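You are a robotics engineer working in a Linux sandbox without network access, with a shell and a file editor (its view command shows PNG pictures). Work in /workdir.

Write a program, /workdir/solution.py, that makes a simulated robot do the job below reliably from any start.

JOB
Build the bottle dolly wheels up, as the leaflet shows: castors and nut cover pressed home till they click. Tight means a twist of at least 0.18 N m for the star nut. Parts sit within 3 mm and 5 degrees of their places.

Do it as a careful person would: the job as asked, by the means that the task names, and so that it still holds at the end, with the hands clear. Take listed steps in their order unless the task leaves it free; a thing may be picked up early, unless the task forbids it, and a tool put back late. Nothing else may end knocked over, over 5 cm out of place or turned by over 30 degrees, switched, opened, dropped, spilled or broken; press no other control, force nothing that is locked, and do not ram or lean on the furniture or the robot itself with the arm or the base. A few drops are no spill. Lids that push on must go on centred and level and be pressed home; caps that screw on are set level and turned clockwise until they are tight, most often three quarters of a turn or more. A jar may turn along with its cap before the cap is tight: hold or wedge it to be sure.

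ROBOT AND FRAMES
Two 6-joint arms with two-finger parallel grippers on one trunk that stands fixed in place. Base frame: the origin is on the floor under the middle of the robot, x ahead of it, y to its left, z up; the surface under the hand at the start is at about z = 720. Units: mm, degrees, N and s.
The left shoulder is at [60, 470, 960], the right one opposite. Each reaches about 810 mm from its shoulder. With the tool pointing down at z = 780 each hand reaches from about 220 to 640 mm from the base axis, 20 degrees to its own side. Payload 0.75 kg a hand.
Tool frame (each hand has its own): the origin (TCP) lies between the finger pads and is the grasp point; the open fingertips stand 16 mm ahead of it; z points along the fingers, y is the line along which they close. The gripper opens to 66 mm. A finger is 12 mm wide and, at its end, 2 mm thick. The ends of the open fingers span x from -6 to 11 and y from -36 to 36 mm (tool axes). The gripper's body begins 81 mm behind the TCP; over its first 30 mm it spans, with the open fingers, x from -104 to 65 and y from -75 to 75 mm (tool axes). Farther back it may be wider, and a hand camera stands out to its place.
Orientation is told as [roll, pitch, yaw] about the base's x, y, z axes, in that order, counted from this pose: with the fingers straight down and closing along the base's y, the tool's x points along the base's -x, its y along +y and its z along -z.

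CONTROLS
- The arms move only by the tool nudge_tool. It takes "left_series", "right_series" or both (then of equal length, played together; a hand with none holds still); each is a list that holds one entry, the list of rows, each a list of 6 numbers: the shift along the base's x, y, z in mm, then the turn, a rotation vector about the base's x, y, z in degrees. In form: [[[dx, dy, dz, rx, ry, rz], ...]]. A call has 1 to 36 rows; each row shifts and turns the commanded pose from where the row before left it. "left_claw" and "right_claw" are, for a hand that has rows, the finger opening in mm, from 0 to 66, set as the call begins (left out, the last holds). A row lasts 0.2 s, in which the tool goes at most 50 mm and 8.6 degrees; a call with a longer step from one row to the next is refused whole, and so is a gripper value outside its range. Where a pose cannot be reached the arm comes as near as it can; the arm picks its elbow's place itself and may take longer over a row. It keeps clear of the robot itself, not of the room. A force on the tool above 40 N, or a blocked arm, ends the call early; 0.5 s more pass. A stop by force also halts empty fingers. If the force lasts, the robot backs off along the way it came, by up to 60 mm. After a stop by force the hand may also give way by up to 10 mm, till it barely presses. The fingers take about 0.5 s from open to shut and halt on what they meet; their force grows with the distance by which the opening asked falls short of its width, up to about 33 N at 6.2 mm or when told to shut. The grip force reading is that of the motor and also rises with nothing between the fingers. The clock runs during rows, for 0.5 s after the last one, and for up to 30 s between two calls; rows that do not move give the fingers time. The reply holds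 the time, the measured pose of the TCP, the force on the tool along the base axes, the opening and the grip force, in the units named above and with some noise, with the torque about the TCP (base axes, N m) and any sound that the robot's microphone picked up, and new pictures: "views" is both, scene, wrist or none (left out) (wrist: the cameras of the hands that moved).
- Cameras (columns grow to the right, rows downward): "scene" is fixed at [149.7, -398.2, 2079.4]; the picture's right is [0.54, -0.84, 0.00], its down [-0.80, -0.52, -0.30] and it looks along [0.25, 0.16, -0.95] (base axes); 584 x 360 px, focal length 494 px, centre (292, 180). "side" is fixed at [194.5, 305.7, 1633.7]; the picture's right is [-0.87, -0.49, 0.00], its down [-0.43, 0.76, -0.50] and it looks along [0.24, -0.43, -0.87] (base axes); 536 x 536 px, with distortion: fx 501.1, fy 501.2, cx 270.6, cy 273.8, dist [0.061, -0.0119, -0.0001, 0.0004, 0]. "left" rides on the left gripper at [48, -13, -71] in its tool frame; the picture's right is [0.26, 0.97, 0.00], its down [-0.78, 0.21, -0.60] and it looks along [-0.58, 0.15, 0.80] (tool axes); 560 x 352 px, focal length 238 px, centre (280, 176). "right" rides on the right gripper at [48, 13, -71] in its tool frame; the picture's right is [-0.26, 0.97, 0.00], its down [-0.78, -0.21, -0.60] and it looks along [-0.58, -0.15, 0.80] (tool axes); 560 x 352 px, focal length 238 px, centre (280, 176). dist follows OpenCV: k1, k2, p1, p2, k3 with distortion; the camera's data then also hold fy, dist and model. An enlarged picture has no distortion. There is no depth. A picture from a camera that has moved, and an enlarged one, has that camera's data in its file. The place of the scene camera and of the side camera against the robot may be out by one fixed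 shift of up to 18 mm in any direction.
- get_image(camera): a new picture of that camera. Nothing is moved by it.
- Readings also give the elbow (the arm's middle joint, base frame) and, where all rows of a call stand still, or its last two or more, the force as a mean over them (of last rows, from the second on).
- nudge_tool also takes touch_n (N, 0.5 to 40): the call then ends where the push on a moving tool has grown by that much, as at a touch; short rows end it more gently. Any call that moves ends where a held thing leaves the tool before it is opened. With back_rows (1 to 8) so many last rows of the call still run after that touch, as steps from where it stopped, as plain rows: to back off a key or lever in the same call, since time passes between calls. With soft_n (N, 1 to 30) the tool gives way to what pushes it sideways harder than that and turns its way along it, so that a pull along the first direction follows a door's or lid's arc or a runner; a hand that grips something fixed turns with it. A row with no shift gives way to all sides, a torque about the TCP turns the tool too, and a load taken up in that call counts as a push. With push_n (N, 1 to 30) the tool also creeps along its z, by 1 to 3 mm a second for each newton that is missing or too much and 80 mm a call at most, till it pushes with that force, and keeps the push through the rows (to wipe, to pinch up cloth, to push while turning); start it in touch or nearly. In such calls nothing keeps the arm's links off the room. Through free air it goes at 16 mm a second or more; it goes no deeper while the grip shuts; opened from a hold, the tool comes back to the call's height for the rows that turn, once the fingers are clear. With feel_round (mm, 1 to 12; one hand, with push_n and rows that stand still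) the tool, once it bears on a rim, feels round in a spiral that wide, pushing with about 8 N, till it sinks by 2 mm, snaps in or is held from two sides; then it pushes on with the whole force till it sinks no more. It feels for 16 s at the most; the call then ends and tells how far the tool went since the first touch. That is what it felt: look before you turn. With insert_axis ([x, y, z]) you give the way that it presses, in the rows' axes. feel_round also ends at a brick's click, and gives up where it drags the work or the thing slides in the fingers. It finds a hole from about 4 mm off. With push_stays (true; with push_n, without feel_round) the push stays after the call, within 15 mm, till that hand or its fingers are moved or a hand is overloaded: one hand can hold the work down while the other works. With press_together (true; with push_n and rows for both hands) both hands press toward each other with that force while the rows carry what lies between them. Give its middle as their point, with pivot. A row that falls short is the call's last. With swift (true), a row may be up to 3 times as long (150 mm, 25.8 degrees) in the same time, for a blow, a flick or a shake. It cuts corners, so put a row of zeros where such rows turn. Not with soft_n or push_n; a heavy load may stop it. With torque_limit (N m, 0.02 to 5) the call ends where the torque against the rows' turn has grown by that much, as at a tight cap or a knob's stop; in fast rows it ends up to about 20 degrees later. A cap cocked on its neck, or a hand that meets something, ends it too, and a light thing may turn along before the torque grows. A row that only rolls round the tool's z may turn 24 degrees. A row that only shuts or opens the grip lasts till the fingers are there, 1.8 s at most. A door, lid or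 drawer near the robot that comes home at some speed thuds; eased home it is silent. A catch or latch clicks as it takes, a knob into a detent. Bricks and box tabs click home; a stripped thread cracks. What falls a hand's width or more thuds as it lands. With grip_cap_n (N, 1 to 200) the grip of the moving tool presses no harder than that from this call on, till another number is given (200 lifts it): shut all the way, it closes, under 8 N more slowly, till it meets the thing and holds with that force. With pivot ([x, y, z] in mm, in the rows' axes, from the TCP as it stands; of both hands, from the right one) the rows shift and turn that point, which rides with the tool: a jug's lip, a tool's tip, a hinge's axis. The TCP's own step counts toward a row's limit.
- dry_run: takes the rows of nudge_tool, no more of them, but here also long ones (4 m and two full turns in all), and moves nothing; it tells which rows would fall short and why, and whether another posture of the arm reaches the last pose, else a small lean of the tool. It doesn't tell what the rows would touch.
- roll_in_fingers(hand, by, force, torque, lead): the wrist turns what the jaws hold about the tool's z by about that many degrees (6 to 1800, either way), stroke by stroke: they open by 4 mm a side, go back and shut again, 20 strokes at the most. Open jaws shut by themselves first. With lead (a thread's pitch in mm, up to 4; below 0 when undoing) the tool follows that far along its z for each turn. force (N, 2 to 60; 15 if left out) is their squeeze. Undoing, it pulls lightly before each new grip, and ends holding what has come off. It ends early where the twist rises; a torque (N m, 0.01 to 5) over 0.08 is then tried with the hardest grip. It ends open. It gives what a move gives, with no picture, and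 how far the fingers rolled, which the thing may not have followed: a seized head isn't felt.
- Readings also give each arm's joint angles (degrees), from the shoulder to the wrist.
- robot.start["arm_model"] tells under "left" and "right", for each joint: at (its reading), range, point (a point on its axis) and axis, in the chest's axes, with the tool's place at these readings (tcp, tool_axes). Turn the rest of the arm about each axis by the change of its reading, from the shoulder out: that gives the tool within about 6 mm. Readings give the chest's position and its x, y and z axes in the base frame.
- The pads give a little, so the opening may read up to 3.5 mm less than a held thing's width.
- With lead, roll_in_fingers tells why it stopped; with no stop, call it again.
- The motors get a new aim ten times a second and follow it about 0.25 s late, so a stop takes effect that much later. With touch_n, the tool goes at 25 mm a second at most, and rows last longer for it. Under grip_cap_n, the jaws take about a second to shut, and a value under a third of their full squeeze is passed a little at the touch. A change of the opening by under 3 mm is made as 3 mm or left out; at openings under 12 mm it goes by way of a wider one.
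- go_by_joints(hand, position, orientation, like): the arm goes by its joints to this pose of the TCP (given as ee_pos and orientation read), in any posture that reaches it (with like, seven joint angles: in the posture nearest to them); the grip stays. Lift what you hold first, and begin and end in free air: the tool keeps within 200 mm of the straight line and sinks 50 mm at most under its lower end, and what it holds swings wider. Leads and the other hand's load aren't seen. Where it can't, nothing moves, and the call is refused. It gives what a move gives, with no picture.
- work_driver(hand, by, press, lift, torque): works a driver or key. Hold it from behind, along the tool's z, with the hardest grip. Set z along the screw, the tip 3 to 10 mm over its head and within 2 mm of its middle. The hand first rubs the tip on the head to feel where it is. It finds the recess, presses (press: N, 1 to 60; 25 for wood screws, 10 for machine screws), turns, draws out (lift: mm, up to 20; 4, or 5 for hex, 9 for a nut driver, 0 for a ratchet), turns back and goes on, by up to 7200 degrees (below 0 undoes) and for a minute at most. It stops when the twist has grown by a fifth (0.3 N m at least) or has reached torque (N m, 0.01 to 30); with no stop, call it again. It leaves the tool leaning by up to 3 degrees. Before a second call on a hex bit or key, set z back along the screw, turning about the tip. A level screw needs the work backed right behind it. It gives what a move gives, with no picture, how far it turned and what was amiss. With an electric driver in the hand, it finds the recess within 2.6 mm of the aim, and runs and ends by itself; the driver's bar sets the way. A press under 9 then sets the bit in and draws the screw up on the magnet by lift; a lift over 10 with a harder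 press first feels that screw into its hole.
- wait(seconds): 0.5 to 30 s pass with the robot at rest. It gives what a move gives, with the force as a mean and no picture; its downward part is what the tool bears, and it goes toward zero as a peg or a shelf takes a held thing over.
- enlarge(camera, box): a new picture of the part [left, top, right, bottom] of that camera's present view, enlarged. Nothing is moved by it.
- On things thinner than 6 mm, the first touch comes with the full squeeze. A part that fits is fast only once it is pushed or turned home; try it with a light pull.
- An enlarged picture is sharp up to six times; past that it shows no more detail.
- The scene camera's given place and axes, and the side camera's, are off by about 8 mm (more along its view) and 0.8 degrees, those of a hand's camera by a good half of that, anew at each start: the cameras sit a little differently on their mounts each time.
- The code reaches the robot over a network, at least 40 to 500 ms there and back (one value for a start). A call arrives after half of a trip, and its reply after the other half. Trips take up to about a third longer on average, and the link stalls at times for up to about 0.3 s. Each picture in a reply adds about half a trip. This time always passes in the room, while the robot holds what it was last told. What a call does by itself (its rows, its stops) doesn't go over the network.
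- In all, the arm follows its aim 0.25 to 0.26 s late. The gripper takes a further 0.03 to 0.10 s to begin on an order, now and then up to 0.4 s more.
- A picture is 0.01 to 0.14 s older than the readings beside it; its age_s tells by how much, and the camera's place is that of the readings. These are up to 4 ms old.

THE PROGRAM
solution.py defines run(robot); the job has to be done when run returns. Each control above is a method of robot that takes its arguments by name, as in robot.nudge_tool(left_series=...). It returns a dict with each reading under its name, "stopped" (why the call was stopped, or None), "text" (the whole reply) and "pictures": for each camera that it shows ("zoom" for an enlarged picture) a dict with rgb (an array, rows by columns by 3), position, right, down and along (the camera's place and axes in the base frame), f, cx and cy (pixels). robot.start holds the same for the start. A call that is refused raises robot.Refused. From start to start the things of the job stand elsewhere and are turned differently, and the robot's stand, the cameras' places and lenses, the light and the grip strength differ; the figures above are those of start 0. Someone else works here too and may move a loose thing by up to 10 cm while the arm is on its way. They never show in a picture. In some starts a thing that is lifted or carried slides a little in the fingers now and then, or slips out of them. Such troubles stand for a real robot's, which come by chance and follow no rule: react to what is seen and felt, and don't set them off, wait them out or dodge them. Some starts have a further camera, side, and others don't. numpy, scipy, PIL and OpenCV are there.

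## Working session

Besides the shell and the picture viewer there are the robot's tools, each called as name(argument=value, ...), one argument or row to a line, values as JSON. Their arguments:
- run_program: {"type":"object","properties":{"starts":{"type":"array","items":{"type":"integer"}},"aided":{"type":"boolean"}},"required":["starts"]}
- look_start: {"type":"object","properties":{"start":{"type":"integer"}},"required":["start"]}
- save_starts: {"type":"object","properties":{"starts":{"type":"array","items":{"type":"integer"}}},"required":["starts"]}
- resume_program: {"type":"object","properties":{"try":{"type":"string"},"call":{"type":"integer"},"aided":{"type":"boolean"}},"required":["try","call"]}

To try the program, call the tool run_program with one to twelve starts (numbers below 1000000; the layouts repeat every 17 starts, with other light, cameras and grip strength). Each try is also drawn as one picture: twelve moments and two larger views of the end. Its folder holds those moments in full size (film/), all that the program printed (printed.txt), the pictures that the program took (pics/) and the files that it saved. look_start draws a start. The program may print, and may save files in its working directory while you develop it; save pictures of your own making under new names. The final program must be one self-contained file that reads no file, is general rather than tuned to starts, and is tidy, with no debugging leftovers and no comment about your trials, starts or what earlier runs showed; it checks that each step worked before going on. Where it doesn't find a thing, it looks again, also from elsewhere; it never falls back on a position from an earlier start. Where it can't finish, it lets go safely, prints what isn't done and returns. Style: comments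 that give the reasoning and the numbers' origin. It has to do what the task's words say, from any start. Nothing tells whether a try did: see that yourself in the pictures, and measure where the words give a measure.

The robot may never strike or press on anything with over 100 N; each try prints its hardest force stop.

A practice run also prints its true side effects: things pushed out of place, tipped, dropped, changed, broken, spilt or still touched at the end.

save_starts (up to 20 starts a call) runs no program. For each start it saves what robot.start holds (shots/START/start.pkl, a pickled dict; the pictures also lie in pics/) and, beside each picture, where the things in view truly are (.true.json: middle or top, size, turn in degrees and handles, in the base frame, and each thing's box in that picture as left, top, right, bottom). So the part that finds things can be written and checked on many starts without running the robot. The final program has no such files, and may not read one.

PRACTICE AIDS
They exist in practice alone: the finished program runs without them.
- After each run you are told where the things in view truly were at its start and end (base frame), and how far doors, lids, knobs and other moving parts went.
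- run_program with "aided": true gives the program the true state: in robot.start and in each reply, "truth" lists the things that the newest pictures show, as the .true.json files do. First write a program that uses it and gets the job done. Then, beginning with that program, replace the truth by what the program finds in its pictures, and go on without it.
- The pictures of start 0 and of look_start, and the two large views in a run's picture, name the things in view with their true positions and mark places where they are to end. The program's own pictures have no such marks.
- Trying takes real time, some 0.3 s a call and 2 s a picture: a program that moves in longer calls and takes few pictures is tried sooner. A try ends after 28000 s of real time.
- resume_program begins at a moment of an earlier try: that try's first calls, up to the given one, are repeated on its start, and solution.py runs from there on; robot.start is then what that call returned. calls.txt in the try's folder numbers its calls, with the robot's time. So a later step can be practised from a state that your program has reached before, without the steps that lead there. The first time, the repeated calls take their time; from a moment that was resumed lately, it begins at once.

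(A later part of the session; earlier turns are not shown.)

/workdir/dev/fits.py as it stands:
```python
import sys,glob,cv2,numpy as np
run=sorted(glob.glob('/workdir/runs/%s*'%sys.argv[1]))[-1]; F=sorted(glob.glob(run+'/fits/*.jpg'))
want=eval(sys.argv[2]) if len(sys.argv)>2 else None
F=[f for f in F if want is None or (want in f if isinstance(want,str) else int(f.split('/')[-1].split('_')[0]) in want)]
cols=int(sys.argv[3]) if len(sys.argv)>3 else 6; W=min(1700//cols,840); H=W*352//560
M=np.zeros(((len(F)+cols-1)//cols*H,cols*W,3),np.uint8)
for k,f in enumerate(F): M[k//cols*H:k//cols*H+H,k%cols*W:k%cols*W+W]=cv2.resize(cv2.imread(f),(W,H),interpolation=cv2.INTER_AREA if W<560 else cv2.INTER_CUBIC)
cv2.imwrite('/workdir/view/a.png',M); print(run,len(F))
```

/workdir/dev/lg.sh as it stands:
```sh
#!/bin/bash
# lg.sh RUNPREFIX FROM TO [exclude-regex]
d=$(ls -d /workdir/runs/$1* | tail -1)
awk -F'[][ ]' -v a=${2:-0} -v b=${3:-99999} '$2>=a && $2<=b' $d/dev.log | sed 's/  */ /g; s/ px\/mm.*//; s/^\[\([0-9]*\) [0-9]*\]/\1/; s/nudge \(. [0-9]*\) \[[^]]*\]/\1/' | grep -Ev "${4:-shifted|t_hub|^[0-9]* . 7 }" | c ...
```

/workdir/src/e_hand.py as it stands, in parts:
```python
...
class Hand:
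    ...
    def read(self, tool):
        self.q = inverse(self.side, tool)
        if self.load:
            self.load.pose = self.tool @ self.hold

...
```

```bash
cd /workdir; for d in runs/046_*; do echo "== $d: $(grep -E 'ENTER|STEP' $d/dev.log | awk '/ENTER/{ if ($0 ~ /True/) printf "+"; else printf "-"} /STEP/{ n=$1; gsub(/\[/,"",n); printf " %s:%s | ", ($4=="add"? substr($5,1,3): substr($4,1,3)), n}')"; done
```

```text
== runs/046_start68:  cal:31 |  tak:61 |  sit:82 |  cal:108 |  g:114 | + arm:146 | + arm:190 | + arm:235 | + arm:282 | + arm:353 | + cla:387 | + sta:500 | + nut:534 | + cas:565 | + cas:599 | -----+ cas:785 | 
== runs/046_start70:  cal:28 |  tak:53 |  sit:73 |  cal:100 |  g:106 | + arm:137 | + arm:174 | --+ arm:250 | --+ arm:314 | + arm:360 | + cla:400 | + sta:518 | + nut:545 | + cas:576 | + cas:614 | + cas:656 | + cas:697 | -+ cas:781 | 
== runs/046_start72:  cal:28 |  tak:47 |  sit:63 |  cal:88 |  g:94 | + arm:128 | + arm:162 | + arm:193 | + arm:224 | -----+ arm:332 | + cla:366 | + sta:486 | + nut:513 | + cas:544 | + cas:577 | ----+---+ cas:773 | -------------+ cas:972 | + cas:1032 | 
== runs/046_start73:  cal:27 |  tak:46 |  sit:65 |  cal:91 |  g:97 | + arm:175 | + arm:204 | + arm:242 | -----+ arm:331 | + arm:369 | + cla:409 | + sta:534 | + nut:563 | ------------+ cas:837 | + cas:880 | -----------------------------+---------------+ cas:1767 | + cas:1828 | 
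== runs/046_start74:  cal:27 |  tak:49 |  sit:69 |  cal:95 |  g:101 | + arm:131 | + arm:160 | + arm:205 | + arm:235 | + arm:283 | + cla:312 | + sta:433 | + nut:459 | + cas:490 | + cas:520 | + cas:549 | + cas:629 | + cas:712 | 
== runs/046_start75:  cal:28 |  tak:49 |  sit:70 |  cal:96 |  g:102 | + arm:134 | + arm:171 | + arm:217 | + arm:264 | ---+ arm:333 | + cla:364 | + sta:484 | + nut:511 | -+ cas:560 | -+ cas:598 | --+ cas:685 | -+ cas:722 | -+ cas:770 | 
== runs/046_start76:  cal:27 |  tak:50 |  sit:70 |  cal:97 |  g:103 | + arm:149 | + arm:178 | + arm:210 | + arm:238 | + arm:268 | + cla:307 | + sta:425 | + nut:454 | + cas:486 | + cas:531 | + cas:560 | ---+ cas:646 | ---------+ cas:796 | 
== runs/046_start77:  cal:27 |  tak:47 |  sit:66 |  cal:92 |  g:98 | ---+ arm:174 | + arm:206 | + arm:253 | -------+ arm:385 | -+ arm:465 | + cla:496 | + sta:613 | + nut:642 | + cas:683 | + cas:714 | + cas:742 | -------+ cas:845 | ------------------------------------+ cas:1415 | 
== runs/046_start79:  cal:27 |  tak:45 |  sit:65 |  cal:91 |  g:97 | + arm:132 | + arm:167 | + arm:217 | + arm:250 | + arm:304 | + cla:337 | + sta:456 | + nut:506 | -------------------------------+ cas:942 | + cas:971 | + cas:998 | +
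== runs/046_start81:  cal:27 |  tak:44 |  sit:64 |  cal:91 |  g:97 | + arm:130 | + arm:158 | -+ arm:209 | + arm:239 | + arm:274 | -+ cla:314 | + sta:427 | + nut:454 | + cas:485 | + cas:516 | + cas:557 | + cas:624 | + cas:700 | 
== runs/046_start83:  cal:27 |  tak:50 |  sit:72 |  cal:98 |  g:104 | + arm:139 | + arm:194 | + arm:246 | + arm:296 | + arm:346 | -+ cla:386 | + sta:505 | + nut:535 | + cas:562 | + cas:589 | + cas:621 | + cas:649 | + cas:707 | 
== runs/046_start84:  cal:27 |  tak:55 |  sit:75 |  cal:101 |  g:107 | + arm:146 | -+ arm:214 | -----+ arm:341 | + arm:403 | + arm:474 | + cla:508 | + sta:622 | + nut:650 | ----------------------------------------------------------------
```

```bash
cd /workdir; W=170 dev/lg.sh 046_start84 650 705 'shifted|^[0-9]* . 7 '
```

```text
650 STEP add nut cover 1 127s cpu 5s
650 CHECKPOINT add nut cover 1 650
650 > grasp right
651 r 9 {'right_claw': 66.0} -> [557.0, -339.9, 839.6] F [9.1, 3.3, -1.4] M [0.0, -0.02, -0.07] w 65.9 
652 fit#327 castor e0.74 w0.72 c0.91 s1.00 [ 539.8 -365.5 763.1] yaw 0.7 tilt 0.1
653 fit#328 tray e0.69 w0.60 c0.96 s0.30 [ 494.3 -365.2 732.3] yaw 0.5 tilt 0.1
653 fit#329 castor e0.74 w0.73 c0.92 s0.91 [ 610.5 -395.7 761.9] yaw 0.9 tilt 0.7
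653 fit#330 castor e0.77 w0.73 c0.90 s0.47 [ 540.3 -427.1 763.7] yaw 0.2 tilt 0.2
654 r 10 {'right_claw': 48.0} -> [540.4, -358.9, 825.5] F [7.1, 1.4, -1.7] M [0.0, 0.01, 0.05] w 48.0 
655 fit#331 castor e0.69 w0.64 c0.96 s1.00 [ 540. -365.7 763.3] yaw 0.7 tilt 0.9
656 lined up [ 2.33 -0.4 -47.63 -0.09 -0.32 0.31] step [ 1.07 -0.18 -47.65]
658 r 2 -> [542.0, -360.1, 770.7] F [0.9, 1.1, 1.8] M [-0.04, 0.06, 0.0] w 48.0 
659 r 1 {'right_claw': 0.0} -> [541.9, -360.2, 770.5] F [-2.5, 0.3, 3.9] M [-0.01, -0.06, 0.0] w 26.9 
660 r 8 -> [539.3, -360.9, 805.9] F [0.5, 0.0, -2.8] M [0.04, -0.03, 0.04] w 26.9 
661 fit#332 castor e0.69 w0.66 c0.90 s0.83 [ 537.4 -365.5 797.9] yaw 0.5 tilt 0.8
661 > take_aim right castor
662 r 24 -> [332.0, -11.6, 821.7] F [0.7, 1.1, 2.0] M [-0.05, 0.02, -0.05] w 26.9 
663 fit#333 castor e0.68 w0.66 c0.98 s0.81 [322.2 -17.7 813.5] yaw 167.4 tilt 5.2
664 fit#334 t_dolly e0.90 w0.89 c1.00 s0.08 [441.3 -93.5 752.9] yaw -123.3 tilt 0.0
664 fit#335 t_arm e0.81 w0.80 c1.00 s0.48 [362.6 -60.3 733.2] yaw 165.3 tilt 0.0
664 mis [12.28 29.48 48.11 1.87 4.9 2.11]
665 r 1 -> [313.1, -38.2, 811.3] F [3.2, 5.8, -1.7] M [0.04, -0.01, 0.03] w 26.9 
667 lined up [ 0.8 0.49 -3.38 0.17 -0.43 -0.45] step [ 0.1 0.18 -3.42]
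668 fit#336 castor e0.70 w0.69 c0.97 s0.81 [305.7 -46.6 786.1] yaw 165.8 tilt 0.2
669 fit#337 t_dolly e0.98 w0.98 c0.99 s0.03 [441.3 -93.5 753.1] yaw -123.7 tilt 0.0
669 fit#338 t_arm e0.85 w0.85 c0.99 s0.25 [362.8 -59.8 733.4] yaw 165.1 tilt 0.0
669 mis [-1.59 -1.73 21.22 -0.18 0.13 0.83]
670 lined up [ 0.29 0.32 -4.11 0.03 0.15 0.2 ] step [ 0.12 0.22 -4.12]
671 fit#339 castor e0.70 w0.68 c0.97 s0.81 [306.1 -45.5 786.8] yaw 164.8 tilt 0.1
672 fit#340 t_dolly e0.98 w0.98 c0.99 s0.03 [441.3 -93.5 753.2] yaw -123.8 tilt 0.0
672 fit#341 t_arm e0.85 w0.85 c0.99 s0.25 [362.9 -59.5 733.4] yaw 165.0 tilt 0.0
672 mis [-1.28 -0.91 21.76 0. 0.08 -0.21]
673 r 6 -> [315.3, -37.6, 792.4] F [-3.5, -5.6, 12.1] M [-0.28, 0.1, -0.01] w 26.9 
674 r 6 -> [314.1, -39.1, 800.2] F [-1.6, 0.2, -3.3] M [0.04, -0.05, -0.02] w 26.9 
675 fit#342 castor e0.70 w0.68 c0.98 s0.81 [305.8 -44.9 792.1] yaw 165.1 tilt 0.0
675 ENTER castor [-0.5 0. ] False [ 0.18 1.48 19.28 0.48 -0.41 -0.1 ]
676 lined up [ 0.13 -0.35 -3.5 -0.17 -0.05 -0.1 ] step [ 0.11 0.19 -3.48]
677 fit#343 castor e0.70 w0.69 c0.97 s0.81 [306.7 -44.9 786.5] yaw 165.1 tilt 0.3
678 fit#344 t_dolly e0.98 w0.98 c0.99 s0.03 [441.3 -93.5 753.1] yaw -124.0 tilt 0.0
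678 fit#345 t_arm e0.85 w0.85 c0.99 s0.25 [363. -59.3 733.3] yaw 165.0 tilt 0.0
678 mis [-0.91 -0.37 21.59 0.2 0.25 0.13]
679 r 6 -> [315.6, -37.6, 792.4] F [-2.8, -4.2, 12.1] M [-0.29, 0.06, 0.0] w 26.9 
680 r 6 -> [314.7, -38.7, 801.8] F [1.4, 1.4, -2.4] M [-0.09, -0.01, -0.03] w 26.9 
681 fit#346 castor e0.69 w0.68 c0.98 s0.81 [306.2 -44.4 793.9] yaw 165.2 tilt 0.4
681 ENTER castor [-0.5 0. ] False [ 0.12 1.27 19.32 0.57 -0.12 0.16]
684 lined up [ 0.16 0.68 -3.72 -0.07 0.08 -0.28] step [ 0.11 0.2 -3.75]
685 fit#347 castor e0.69 w0.68 c0.97 s0.81 [307.5 -44.2 786.9] yaw 165.3 tilt 0.2
686 fit#348 t_dolly e0.98 w0.98 c0.97 s0.03 [441.3 -93.6 753.2] yaw -124.0 tilt 0.0
686 fit#349 t_arm e0.85 w0.85 c0.99 s0.25 [363. -59.2 733.4] yaw 164.9 tilt 0.0
686 mis [ 0.03 0.11 22.01 -0.02 -0.16 0.42]
687 r 6 -> [316.3, -36.7, 792.4] F [-4.2, -7.3, 13.7] M [-0.23, 0.07, 0.01] w 26.9 
688 r 6 -> [315.4, -38.5, 800.7] F [0.0, 0.4, -2.8] M [0.07, -0.04, 0.01] w 26.9 
689 fit#350 castor e0.70 w0.69 c0.98 s0.80 [307.1 -44.5 792.6] yaw 165.0 tilt 0.3
689 ENTER castor [1. 0.] False [ 1.18 1.86 19.34 0.32 -0.58 0.47]
690 lined up [-0.46 -0.17 -5.09 -0.08 -0.05 0.19] step [ 0.15 0.27 -5.05]
691 fit#351 castor e0.70 w0.69 c0.97 s0.80 [306.4 -45.7 787.5] yaw 164.6 tilt 0.1
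692 fit#352 t_dolly e0.98 w0.98 c0.99 s0.03 [441.2 -93.7 753.2] yaw -124.2 tilt 0.0
692 fit#353 t_arm e0.85 w0.85 c0.98 s0.25 [363.1 -59.2 733.4] yaw 164.8 tilt 0.0
692 mis [-1.56 -1.96 22.19 -0.01 0.07 -0.13]
693 r 6 -> [315.4, -38.4, 792.4] F [-2.0, -2.5, 12.6] M [-0.26, 0.04, -0.01] w 26.9 
694 r 6 -> [314.9, -40.1, 801.3] F [1.5, 2.0, -3.7] M [-0.03, 0.06, -0.06] w 26.9 
695 fit#354 castor e0.69 w0.68 c0.98 s0.81 [306.2 -46. 793.4] yaw 164.7 tilt 0.0
695 ENTER castor [-2. 0.] False [-0.05 0.12 19.29 0.42 -0.27 -0.14]
695 > take_aim right castor
696 r 4 -> [296.5, -75.7, 818.4] F [2.5, 5.8, -2.4] M [-0.04, 0.05, -0.01] w 26.9 
697 fit#355 castor e0.69 w0.64 c0.98 s0.83 [288.7 -82.5 810.9] yaw 167.8 tilt 4.5
698 fit#356 t_dolly e0.88 w0.82 c1.00 s0.09 [440.7 -93.7 753.2] yaw -124.3 tilt 0.0
698 fit#357 t_arm e0.77 w0.73 c1.00 s0.52 [362.7 -58.9 733.4] yaw 164.6 tilt 0.0
698 mis [-15.86 -39.68 46.69 -2.1 -3.98 3.11]
699 r 1 -> [310.1, -37.6, 814.2] F [-2.9, -4.8, 0.3] M [-0.02, -0.03, -0.07] w 26.9 
702 lined up [ 0.13 -0.55 -4.2 0.05 0.01 0.18] step [ 0.13 0.22 -4.16]
703 fit#358 castor e0.68 w0.67 c0.97 s0.81 [304.5 -42.3 787.5] yaw 164.0 tilt 4.2
704 fit#359 t_dolly e0.95 w0.92 c1.00 s0.04 [441.5 -94.2 753.3] yaw -124.2 tilt 0.0
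704 fit#360 t_arm e0.82 w0.80 c0.99 s0.31 [363.5 -59.5 733.6] yaw 164.8 tilt 0.0
704 mis [-5.91 3.16 21.85 1.66 3.89 -0.86]
```

```bash
cd /workdir; python3 dev/fits.py 046_start84 '[333,335,339,341,357,360]' 2
```

```text
/workdir/runs/046_start84 6
```

View /workdir/view/a.png

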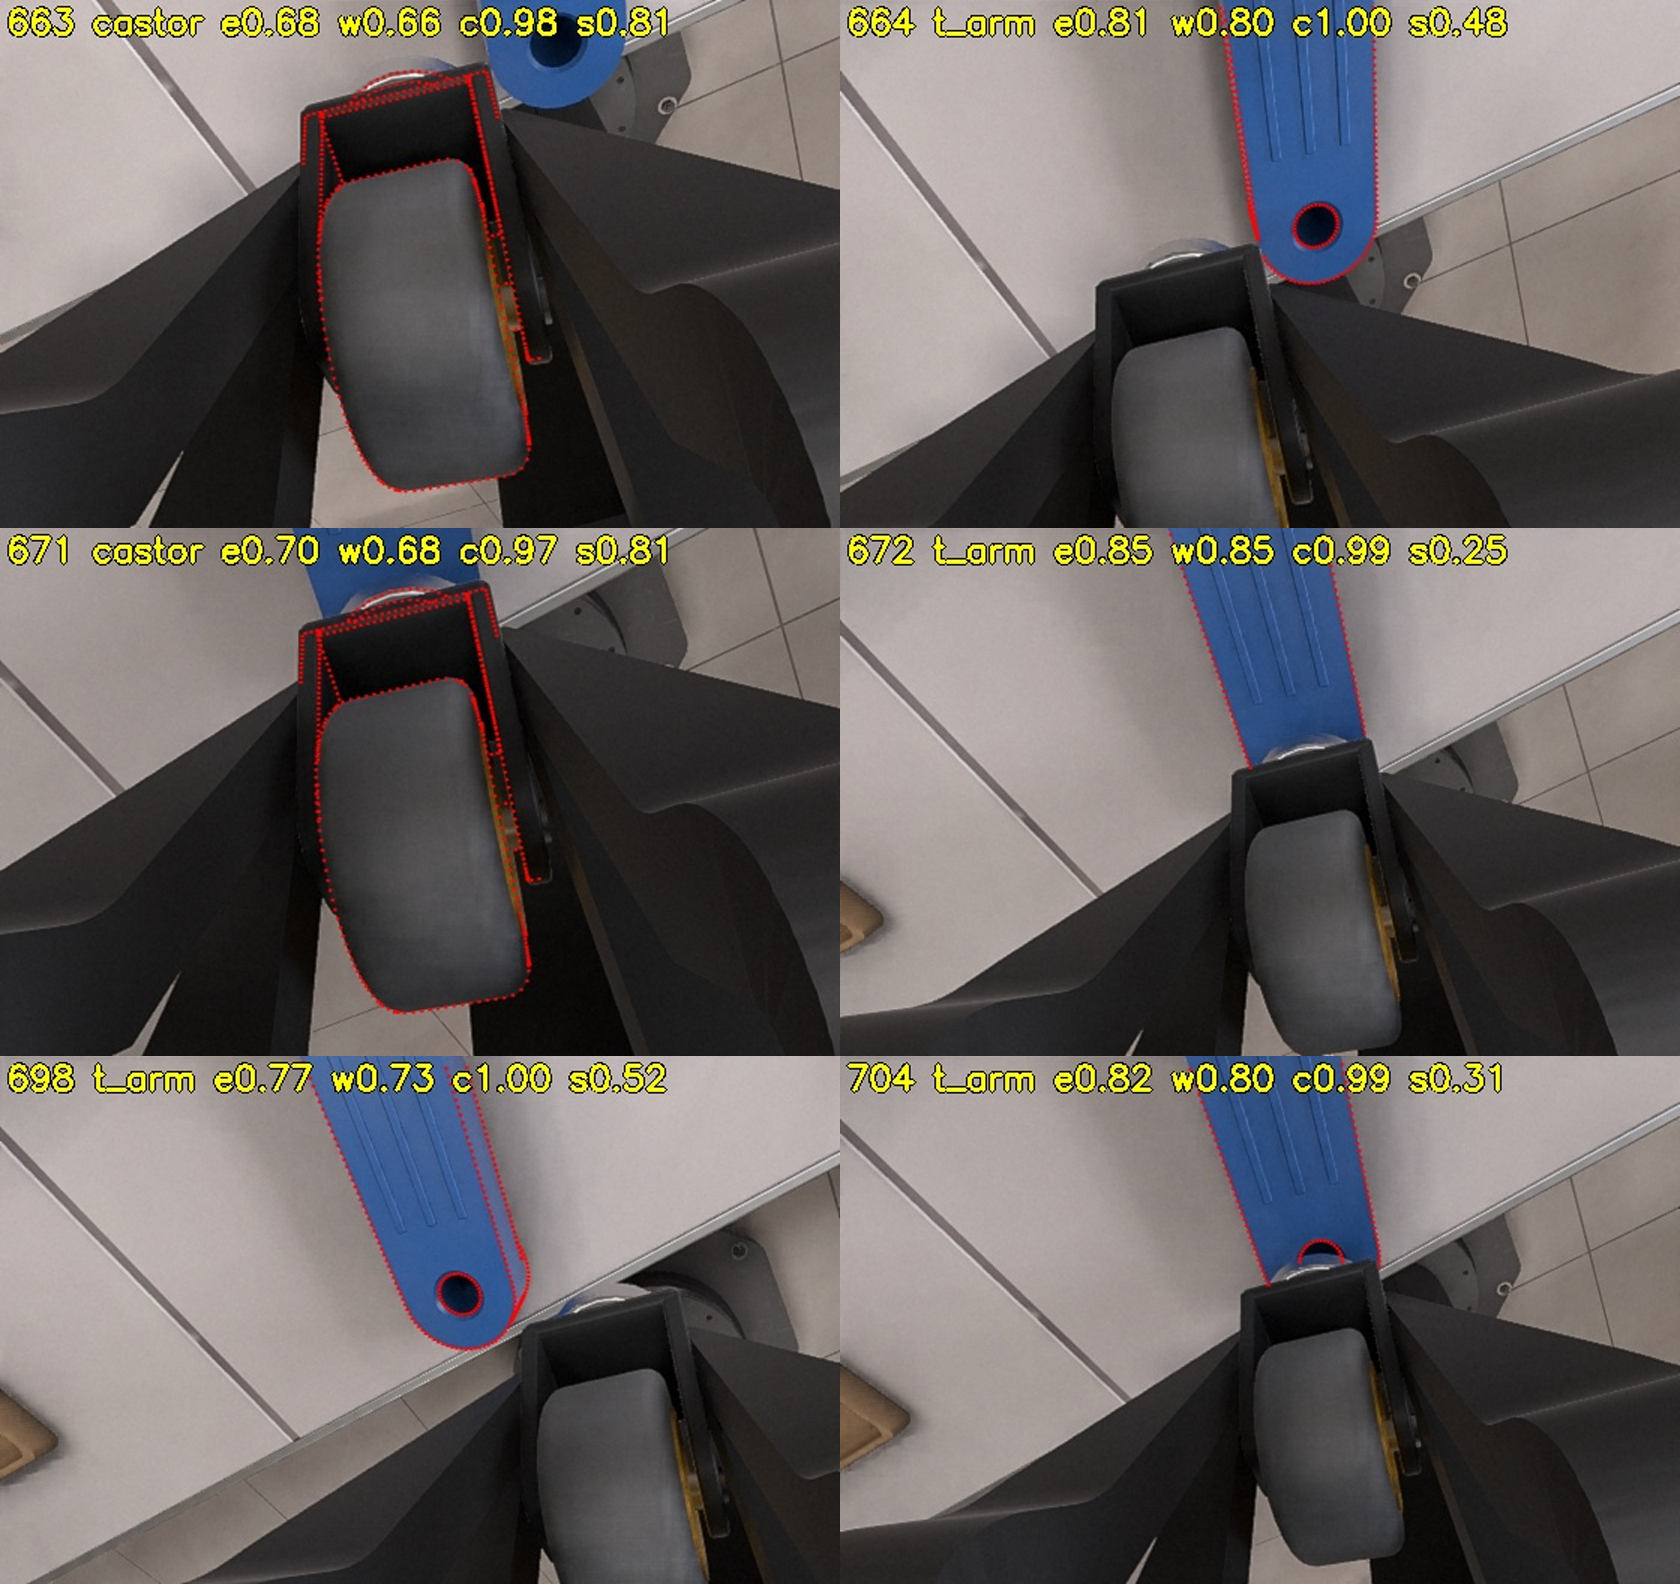

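```bash
cd /workdir; W=150 dev/lg.sh 046_start84 700 830 'shifted|^[0-9]* . [0-9]* |t_dolly|t_arm|lined' | cut -c1-120 | head -70; python3 dev/fits.py 046_start84 '[331,332,358,361]' 2
```

```text
703 fit#358 castor e0.68 w0.67 c0.97 s0.81 [304.5 -42.3 787.5] yaw 164.0 tilt 4.2
704 mis [-5.91 3.16 21.85 1.66 3.89 -0.86]
708 fit#361 castor e0.70 w0.69 c0.97 s0.81 [306.1 -45.3 786.5] yaw 164.8 tilt 0.2
709 mis [-1.98 -1.07 21.4 -0.07 0.21 -0.01]
712 fit#364 castor e0.70 w0.68 c0.98 s0.81 [306. -45.7 793. ] yaw 164.9 tilt 0.5
712 ENTER castor [-0.5 1.2] False [-0.88 0.94 19.47 0.32 -0.21 0.05]
714 fit#365 castor e0.70 w0.69 c0.98 s0.81 [308.3 -45.7 787.3] yaw 165.0 tilt 0.2
715 mis [ 0.53 -1.25 22.36 -0.07 -0.17 0.29]
718 fit#368 castor e0.70 w0.69 c0.97 s0.81 [308. -46.1 792.1] yaw 164.9 tilt 0.4
718 ENTER castor [-0.5 -1.2] False [ 1.64 0.81 19.27 0.33 -0.52 0.41]
722 fit#369 castor e0.70 w0.68 c0.97 s0.81 [308.2 -42.4 787.3] yaw 164.9 tilt 0.5
723 mis [ 0.57 1.88 22.25 -0.41 0.09 0.29]
726 fit#372 castor e0.70 w0.68 c0.98 s0.81 [308.1 -41.6 793.7] yaw 164.8 tilt 0.4
726 ENTER castor [2.5 0. ] False [ 1.99 3.63 19.8 -0.09 -0.3 0.33]
730 fit#373 castor e0.70 w0.64 c0.98 s0.83 [306.5 -47.8 787.8] yaw 165.4 tilt 4.5
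731 mis [ 1.24 -4.71 23.7 -1.69 -4.15 0.86]
734 fit#376 castor e0.69 w0.67 c0.98 s0.81 [303.5 -47. 786.7] yaw 163.8 tilt 4.6
735 mis [-6.98 -2.21 21.29 2.01 4.13 -0.65]
738 fit#379 castor e0.70 w0.68 c0.98 s0.81 [305.7 -46.3 786.9] yaw 164.1 tilt 0.2
739 mis [-2.26 -2.68 22.01 -0.02 0.23 -0.37]
742 fit#382 castor e0.70 w0.68 c0.98 s0.81 [305.8 -44.8 793.7] yaw 164.5 tilt 0.3
742 ENTER castor [-3.5 0. ] False [-0.58 0.22 19.46 0.5 -0.2 -0.32]
742 SETBACK the castor would not go onto its seat
742 > take_aim right castor
744 fit#383 castor e0.70 w0.65 c0.98 s0.83 [306. -8.7 813.1] yaw 165.6 tilt 4.6
745 mis [ 0.65 35.08 48.93 -1.91 -4.18 0.78]
749 fit#386 castor e0.68 w0.67 c0.97 s0.81 [306.7 -45.3 786.4] yaw 164.2 tilt 4.6
750 mis [-3.87 0.28 20.9 2.03 4.15 -0.4 ]
754 fit#389 castor e0.70 w0.69 c0.97 s0.81 [308.1 -44.3 787.4] yaw 164.8 tilt 0.0
755 mis [ 0.08 -0.1 22.45 0.04 0. 0.17]
758 fit#392 castor e0.70 w0.68 c0.97 s0.81 [307.5 -44.4 793.4] yaw 164.6 tilt 0.3
758 ENTER castor [-0.5 0. ] False [ 0.96 1.42 19.2 0.34 -0.31 0.29]
761 fit#393 castor e0.70 w0.69 c0.98 s0.81 [307.4 -45.1 786.2] yaw 164.7 tilt 0.5
762 mis [-0.75 -0.97 21.21 -0.38 0.29 0.17]
765 fit#396 castor e0.69 w0.68 c0.98 s0.81 [307.7 -43.3 795.3] yaw 164.5 tilt 0.3
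765 ENTER castor [-0.5 0. ] False [ 0.56 1.33 19.44 -0.03 -0.12 0.25]
767 fit#397 castor e0.70 w0.69 c0.98 s0.81 [307.5 -43.3 787.4] yaw 164.6 tilt 0.2
768 mis [-0.62 0.61 22.36 0.17 0.05 0.19]
770 fit#400 castor e0.70 w0.68 c0.98 s0.81 [307.6 -43.2 787.4] yaw 164.1 tilt 0.3
771 mis [-0.68 0.39 22.41 -0.23 0.24 -0.29]
773 fit#403 castor e0.70 w0.68 c0.98 s0.81 [308. -43. 786.7] yaw 164.6 tilt 0.2
774 mis [-0.26 1.05 21.71 0.16 0.04 0.29]
777 fit#406 castor e0.70 w0.69 c0.98 s0.81 [307.7 -44.2 792.8] yaw 164.6 tilt 0.5
777 ENTER castor [1. 0.] False [ 0.55 2.25 19.34 0.35 -0.26 0.31]
779 fit#407 castor e0.69 w0.65 c0.98 s0.83 [307.4 -46.7 787.2] yaw 164.5 tilt 4.3
780 mis [ 1.48 -4.36 22.69 -1.79 -3.86 0.13]
782 fit#410 castor e0.68 w0.67 c0.98 s0.80 [306.2 -45.3 786.4] yaw 163.9 tilt 4.4
783 mis [-5.07 -0.42 20.95 1.85 4.04 -0.44]
787 fit#413 castor e0.70 w0.69 c0.97 s0.81 [306.7 -45.8 787. ] yaw 164.4 tilt 0.2
788 mis [-2.13 -2.34 21.94 -0.17 0.12 0.12]
791 fit#416 castor e0.69 w0.69 c0.98 s0.81 [306. -45.6 792.1] yaw 164.1 tilt 0.3
791 ENTER castor [-2. 0.] False [-0.46 0.01 19.14 0.32 -0.38 0.11]
791 > take_aim right castor
793 fit#417 castor e0.70 w0.69 c0.97 s0.81 [289.2 -74.8 808.8] yaw 164.4 tilt 0.3
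794 mis [-18.9 -32.3 44.05 -0.14 0.22 0.31]
797 fit#420 castor e0.69 w0.68 c0.98 s0.81 [306.5 -42.6 786.6] yaw 164.0 tilt 0.3
798 mis [-1.29 0.67 21.64 -0.16 0.29 -0.25]
801 fit#423 castor e0.70 w0.68 c0.98 s0.81 [306.1 -43.1 792.8] yaw 163.9 tilt 0.5
801 ENTER castor [-0.5 1.2] False [-0.37 2.27 19.19 0.19 0.05 -0.3 ]
804 fit#424 castor e0.70 w0.69 c0.98 s0.81 [308.8 -44.2 785.9] yaw 164.5 tilt 0.2
805 mis [ 1.08 -0.72 20.96 0.17 0.09 0.26]
808 fit#427 castor e0.69 w0.67 c0.98 s0.81 [309. -43.4 794.2] yaw 164.4 tilt 0.4
808 ENTER castor [-0.5 -1.2] False [ 2.15 0.89 19.76 0.44 -0.3 0.29]
811 fit#428 castor e0.70 w0.68 c0.97 s0.81 [308. -42.5 785.5] yaw 164.0 tilt 0.1
812 mis [-0.09 0.87 20.61 0.02 -0.06 -0.05]
814 fit#431 castor e0.70 w0.69 c0.98 s0.81 [308.8 -42. 787. ] yaw 164.0 tilt 0.0
815 mis [ 0.35 1.33 22.14 -0.03 -0.01 -0.1 ]
818 fit#434 castor e0.70 w0.68 c0.98 s0.81 [307.6 -42.3 793.4] yaw 164.1 tilt 0.3
818 ENTER castor [2.5 0. ] False [ 1.03 2.41 19.52 0.19 -0.29 -0.14]
822 fit#435 castor e0.70 w0.69 c0.98 s0.80 [305.7 -46.6 786.9] yaw 164.1 tilt 0.3
/workdir/runs/046_start84 4
```

View /workdir/view/a.png

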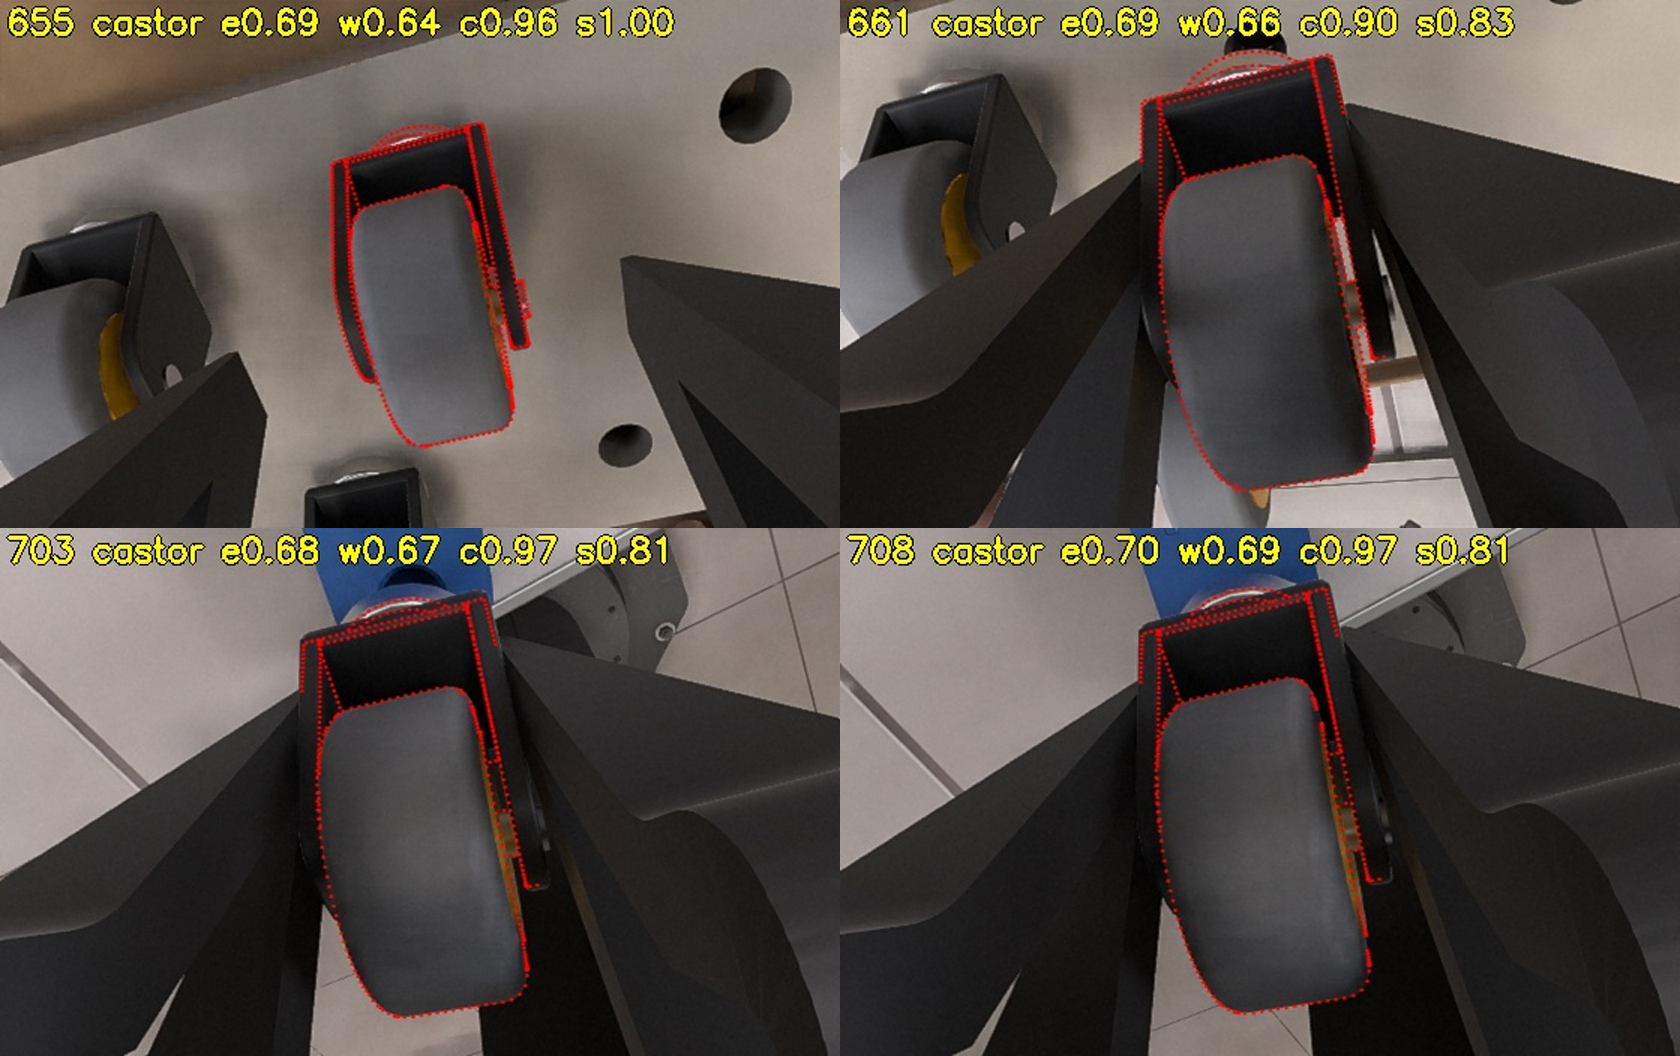

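```bash
cd /workdir; cat > /tmp/fe.py <<'EOF'
import re,sys,glob,cv2,numpy as np
# for each run: hold fit just before selected ENTER lines
ims=[]
for run in sys.argv[1].split(','):
    r,*ns=run.split(':')
    d=glob.glob('/workdir/runs/046_start%s'%r)[0]; L=open(d+'/dev.log').read().split('\n')
    for n in ns:
        last=None
        for l in L:
            m=re.match(r'\[(\d+) \d+\] fit#(\d+) castor',l)
            if m and int(m[1])<=int(n): last=int(m[2])
        im=cv2.imread(glob.glob(d+'/fits/%03d_*'%last)[0]); im=im[:330,200:640].copy(); cv2.putText(im,'%s:%s'%(r,n),(4,320),0,0.8,(0,255,255),2); ims.append(im)
c=4; M=np.zeros(((len(ims)+c-1)//c*330,c*440,3),np.uint8)
for k,im in enumerate(ims): M[k//c*330:k//c*330+330,k%c*440:k%c*440+440]=im
cv2.imwrite('/workdir/view/a.png',M)
EOF
for s in 68 72 73 76 77 79 75; do echo $s $(grep 'ENTER castor' runs/046_start$s/dev.log | awk '{n=$1; gsub(/\[/,"",n); printf "%s%s ", n, ($0~/True/?"+":"")}'); done; python3 /tmp/fe.py 68:700:775,72:600:860,73:660:930:1300,76:600:730,77:790:950:1200,79:580:700,75:540:650
```

```text
68 560+ 593+ 647 680 713 743 772 780+
72 538+ 571+ 618 624 643 649 666+ 738 752 761 767+ 812 818 826 843 855 866 873 889 901 919 925 936 952 966+ 1026+
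73 598 614 635 649 680 699 718 730 751 771 789 812 831+ 875+ 913 932 953 970 994 1010 1029 1077 1093 1115 1130 1155 1170 1185 1205 1228 1249 1271 1288 1313 1338 1365 1385 1404 1422 1449 1467 1481 1500 1526+ 1588 1596 1605 1612 1632 1638 1644 1652 1673 1691 1697 1703 1720 1740 1756 1762+ 1822+
76 480+ 525+ 555+ 610 619 630 641+ 689 698 704 718 730 748 761 769 782 790+
77 677+ 708+ 735+ 789 795 802 809 820 827 833 840+ 890 900 916 930 952 971 984 999 1017 1024 1036 1054 1070 1085 1091 1108 1121 1140 1159 1181 1197 1203 1225 1242 1252 1260 1266 1277 1292 1299 1317 1323 1346 1366 1383 1400 1410+
79 537 553 559 567 577 594 607 621 637 652 661 676 687 700 709 722 739 753 770 776 796 810 816 831 853 860 866 875 892 912 924 934+ 965+ 992+ 1058+
75 534 553+ 586 592+ 640 665 679+ 707 717+ 758 765+Traceback (most recent call last):
  File "/tmp/fe.py", line 14, in <module>
    for k,im in enumerate(ims): M[k//c*330:k//c*330+330,k%c*440:k%c*440+440]=im
                                ~^^^^^^^^^^^^^^^^^^^^^^^^^^^^^^^^^^^^^^^^^^^
ValueError: could not broadcast input array from shape (330,360,3) into shape (330,440,3)
```

View /workdir/view/a.png

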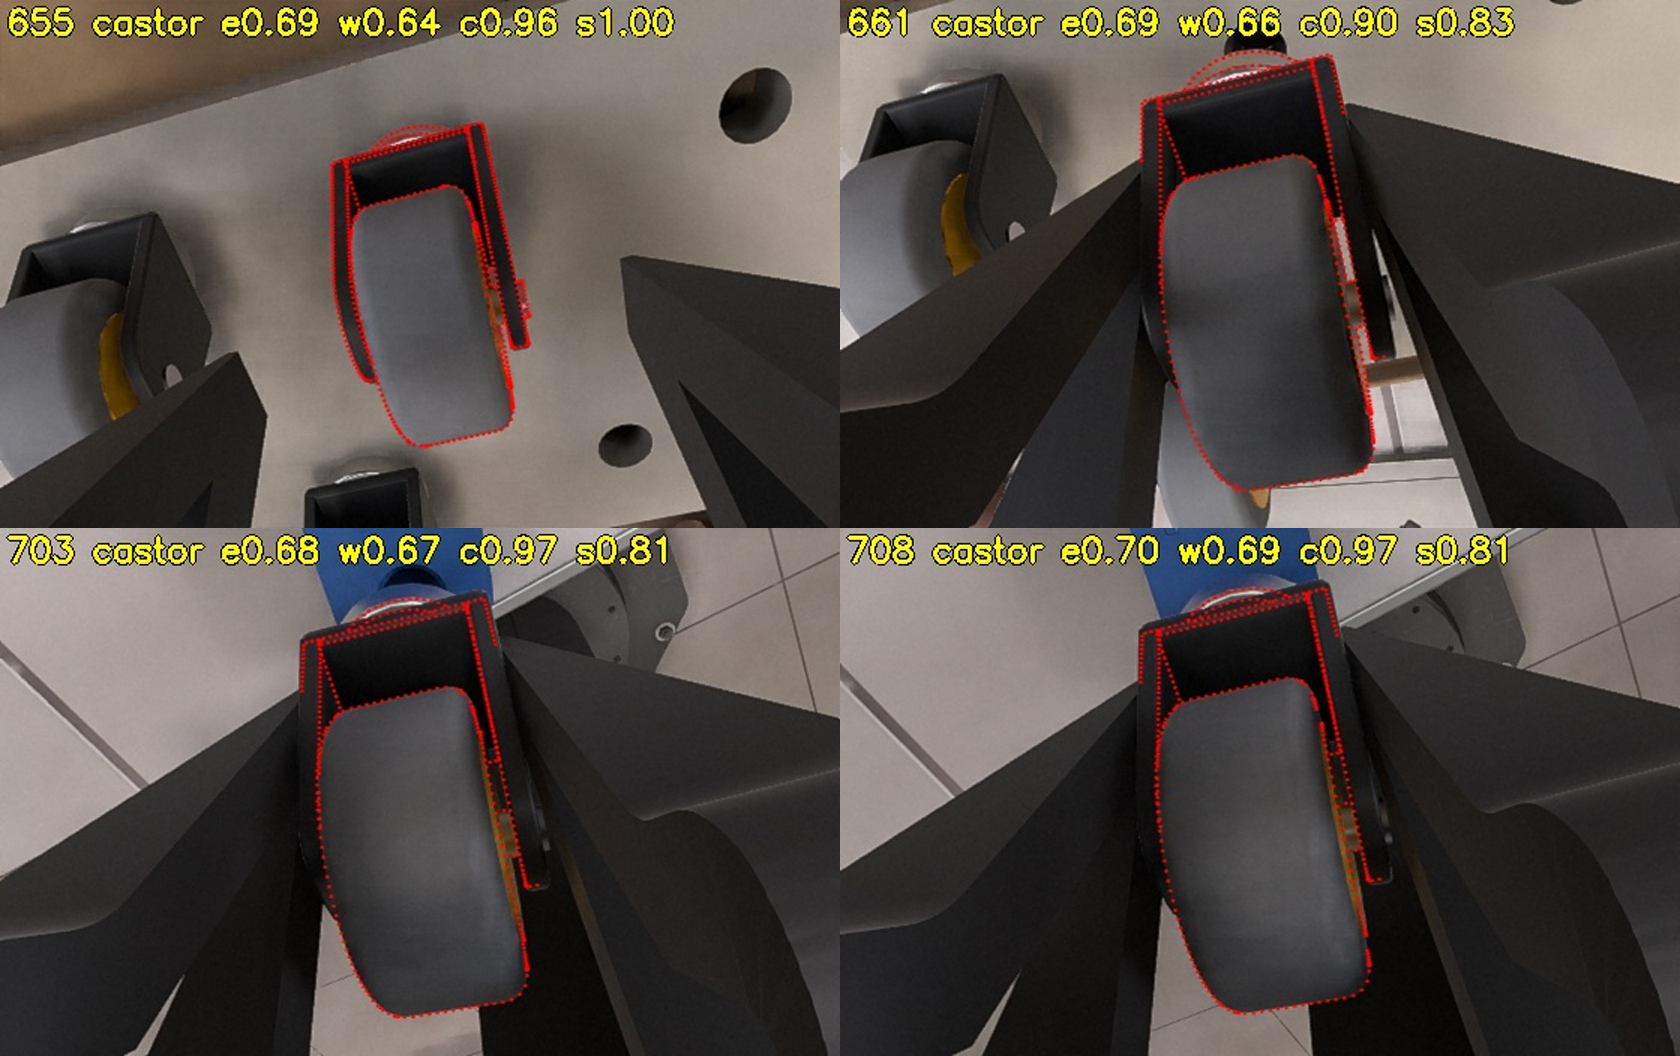

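```bash
cd /workdir; sed -i 's/im=im\[:330,200:640\].copy()/im=cv2.resize(im,(840,528))[:330,200:640].copy()/' /tmp/fe.py; python3 /tmp/fe.py 68:700:775,72:615:860,73:660:930:1300,76:608:730,77:790:950:1200,79:580:700,75:532:660 && echo ok
```

```text
ok
```

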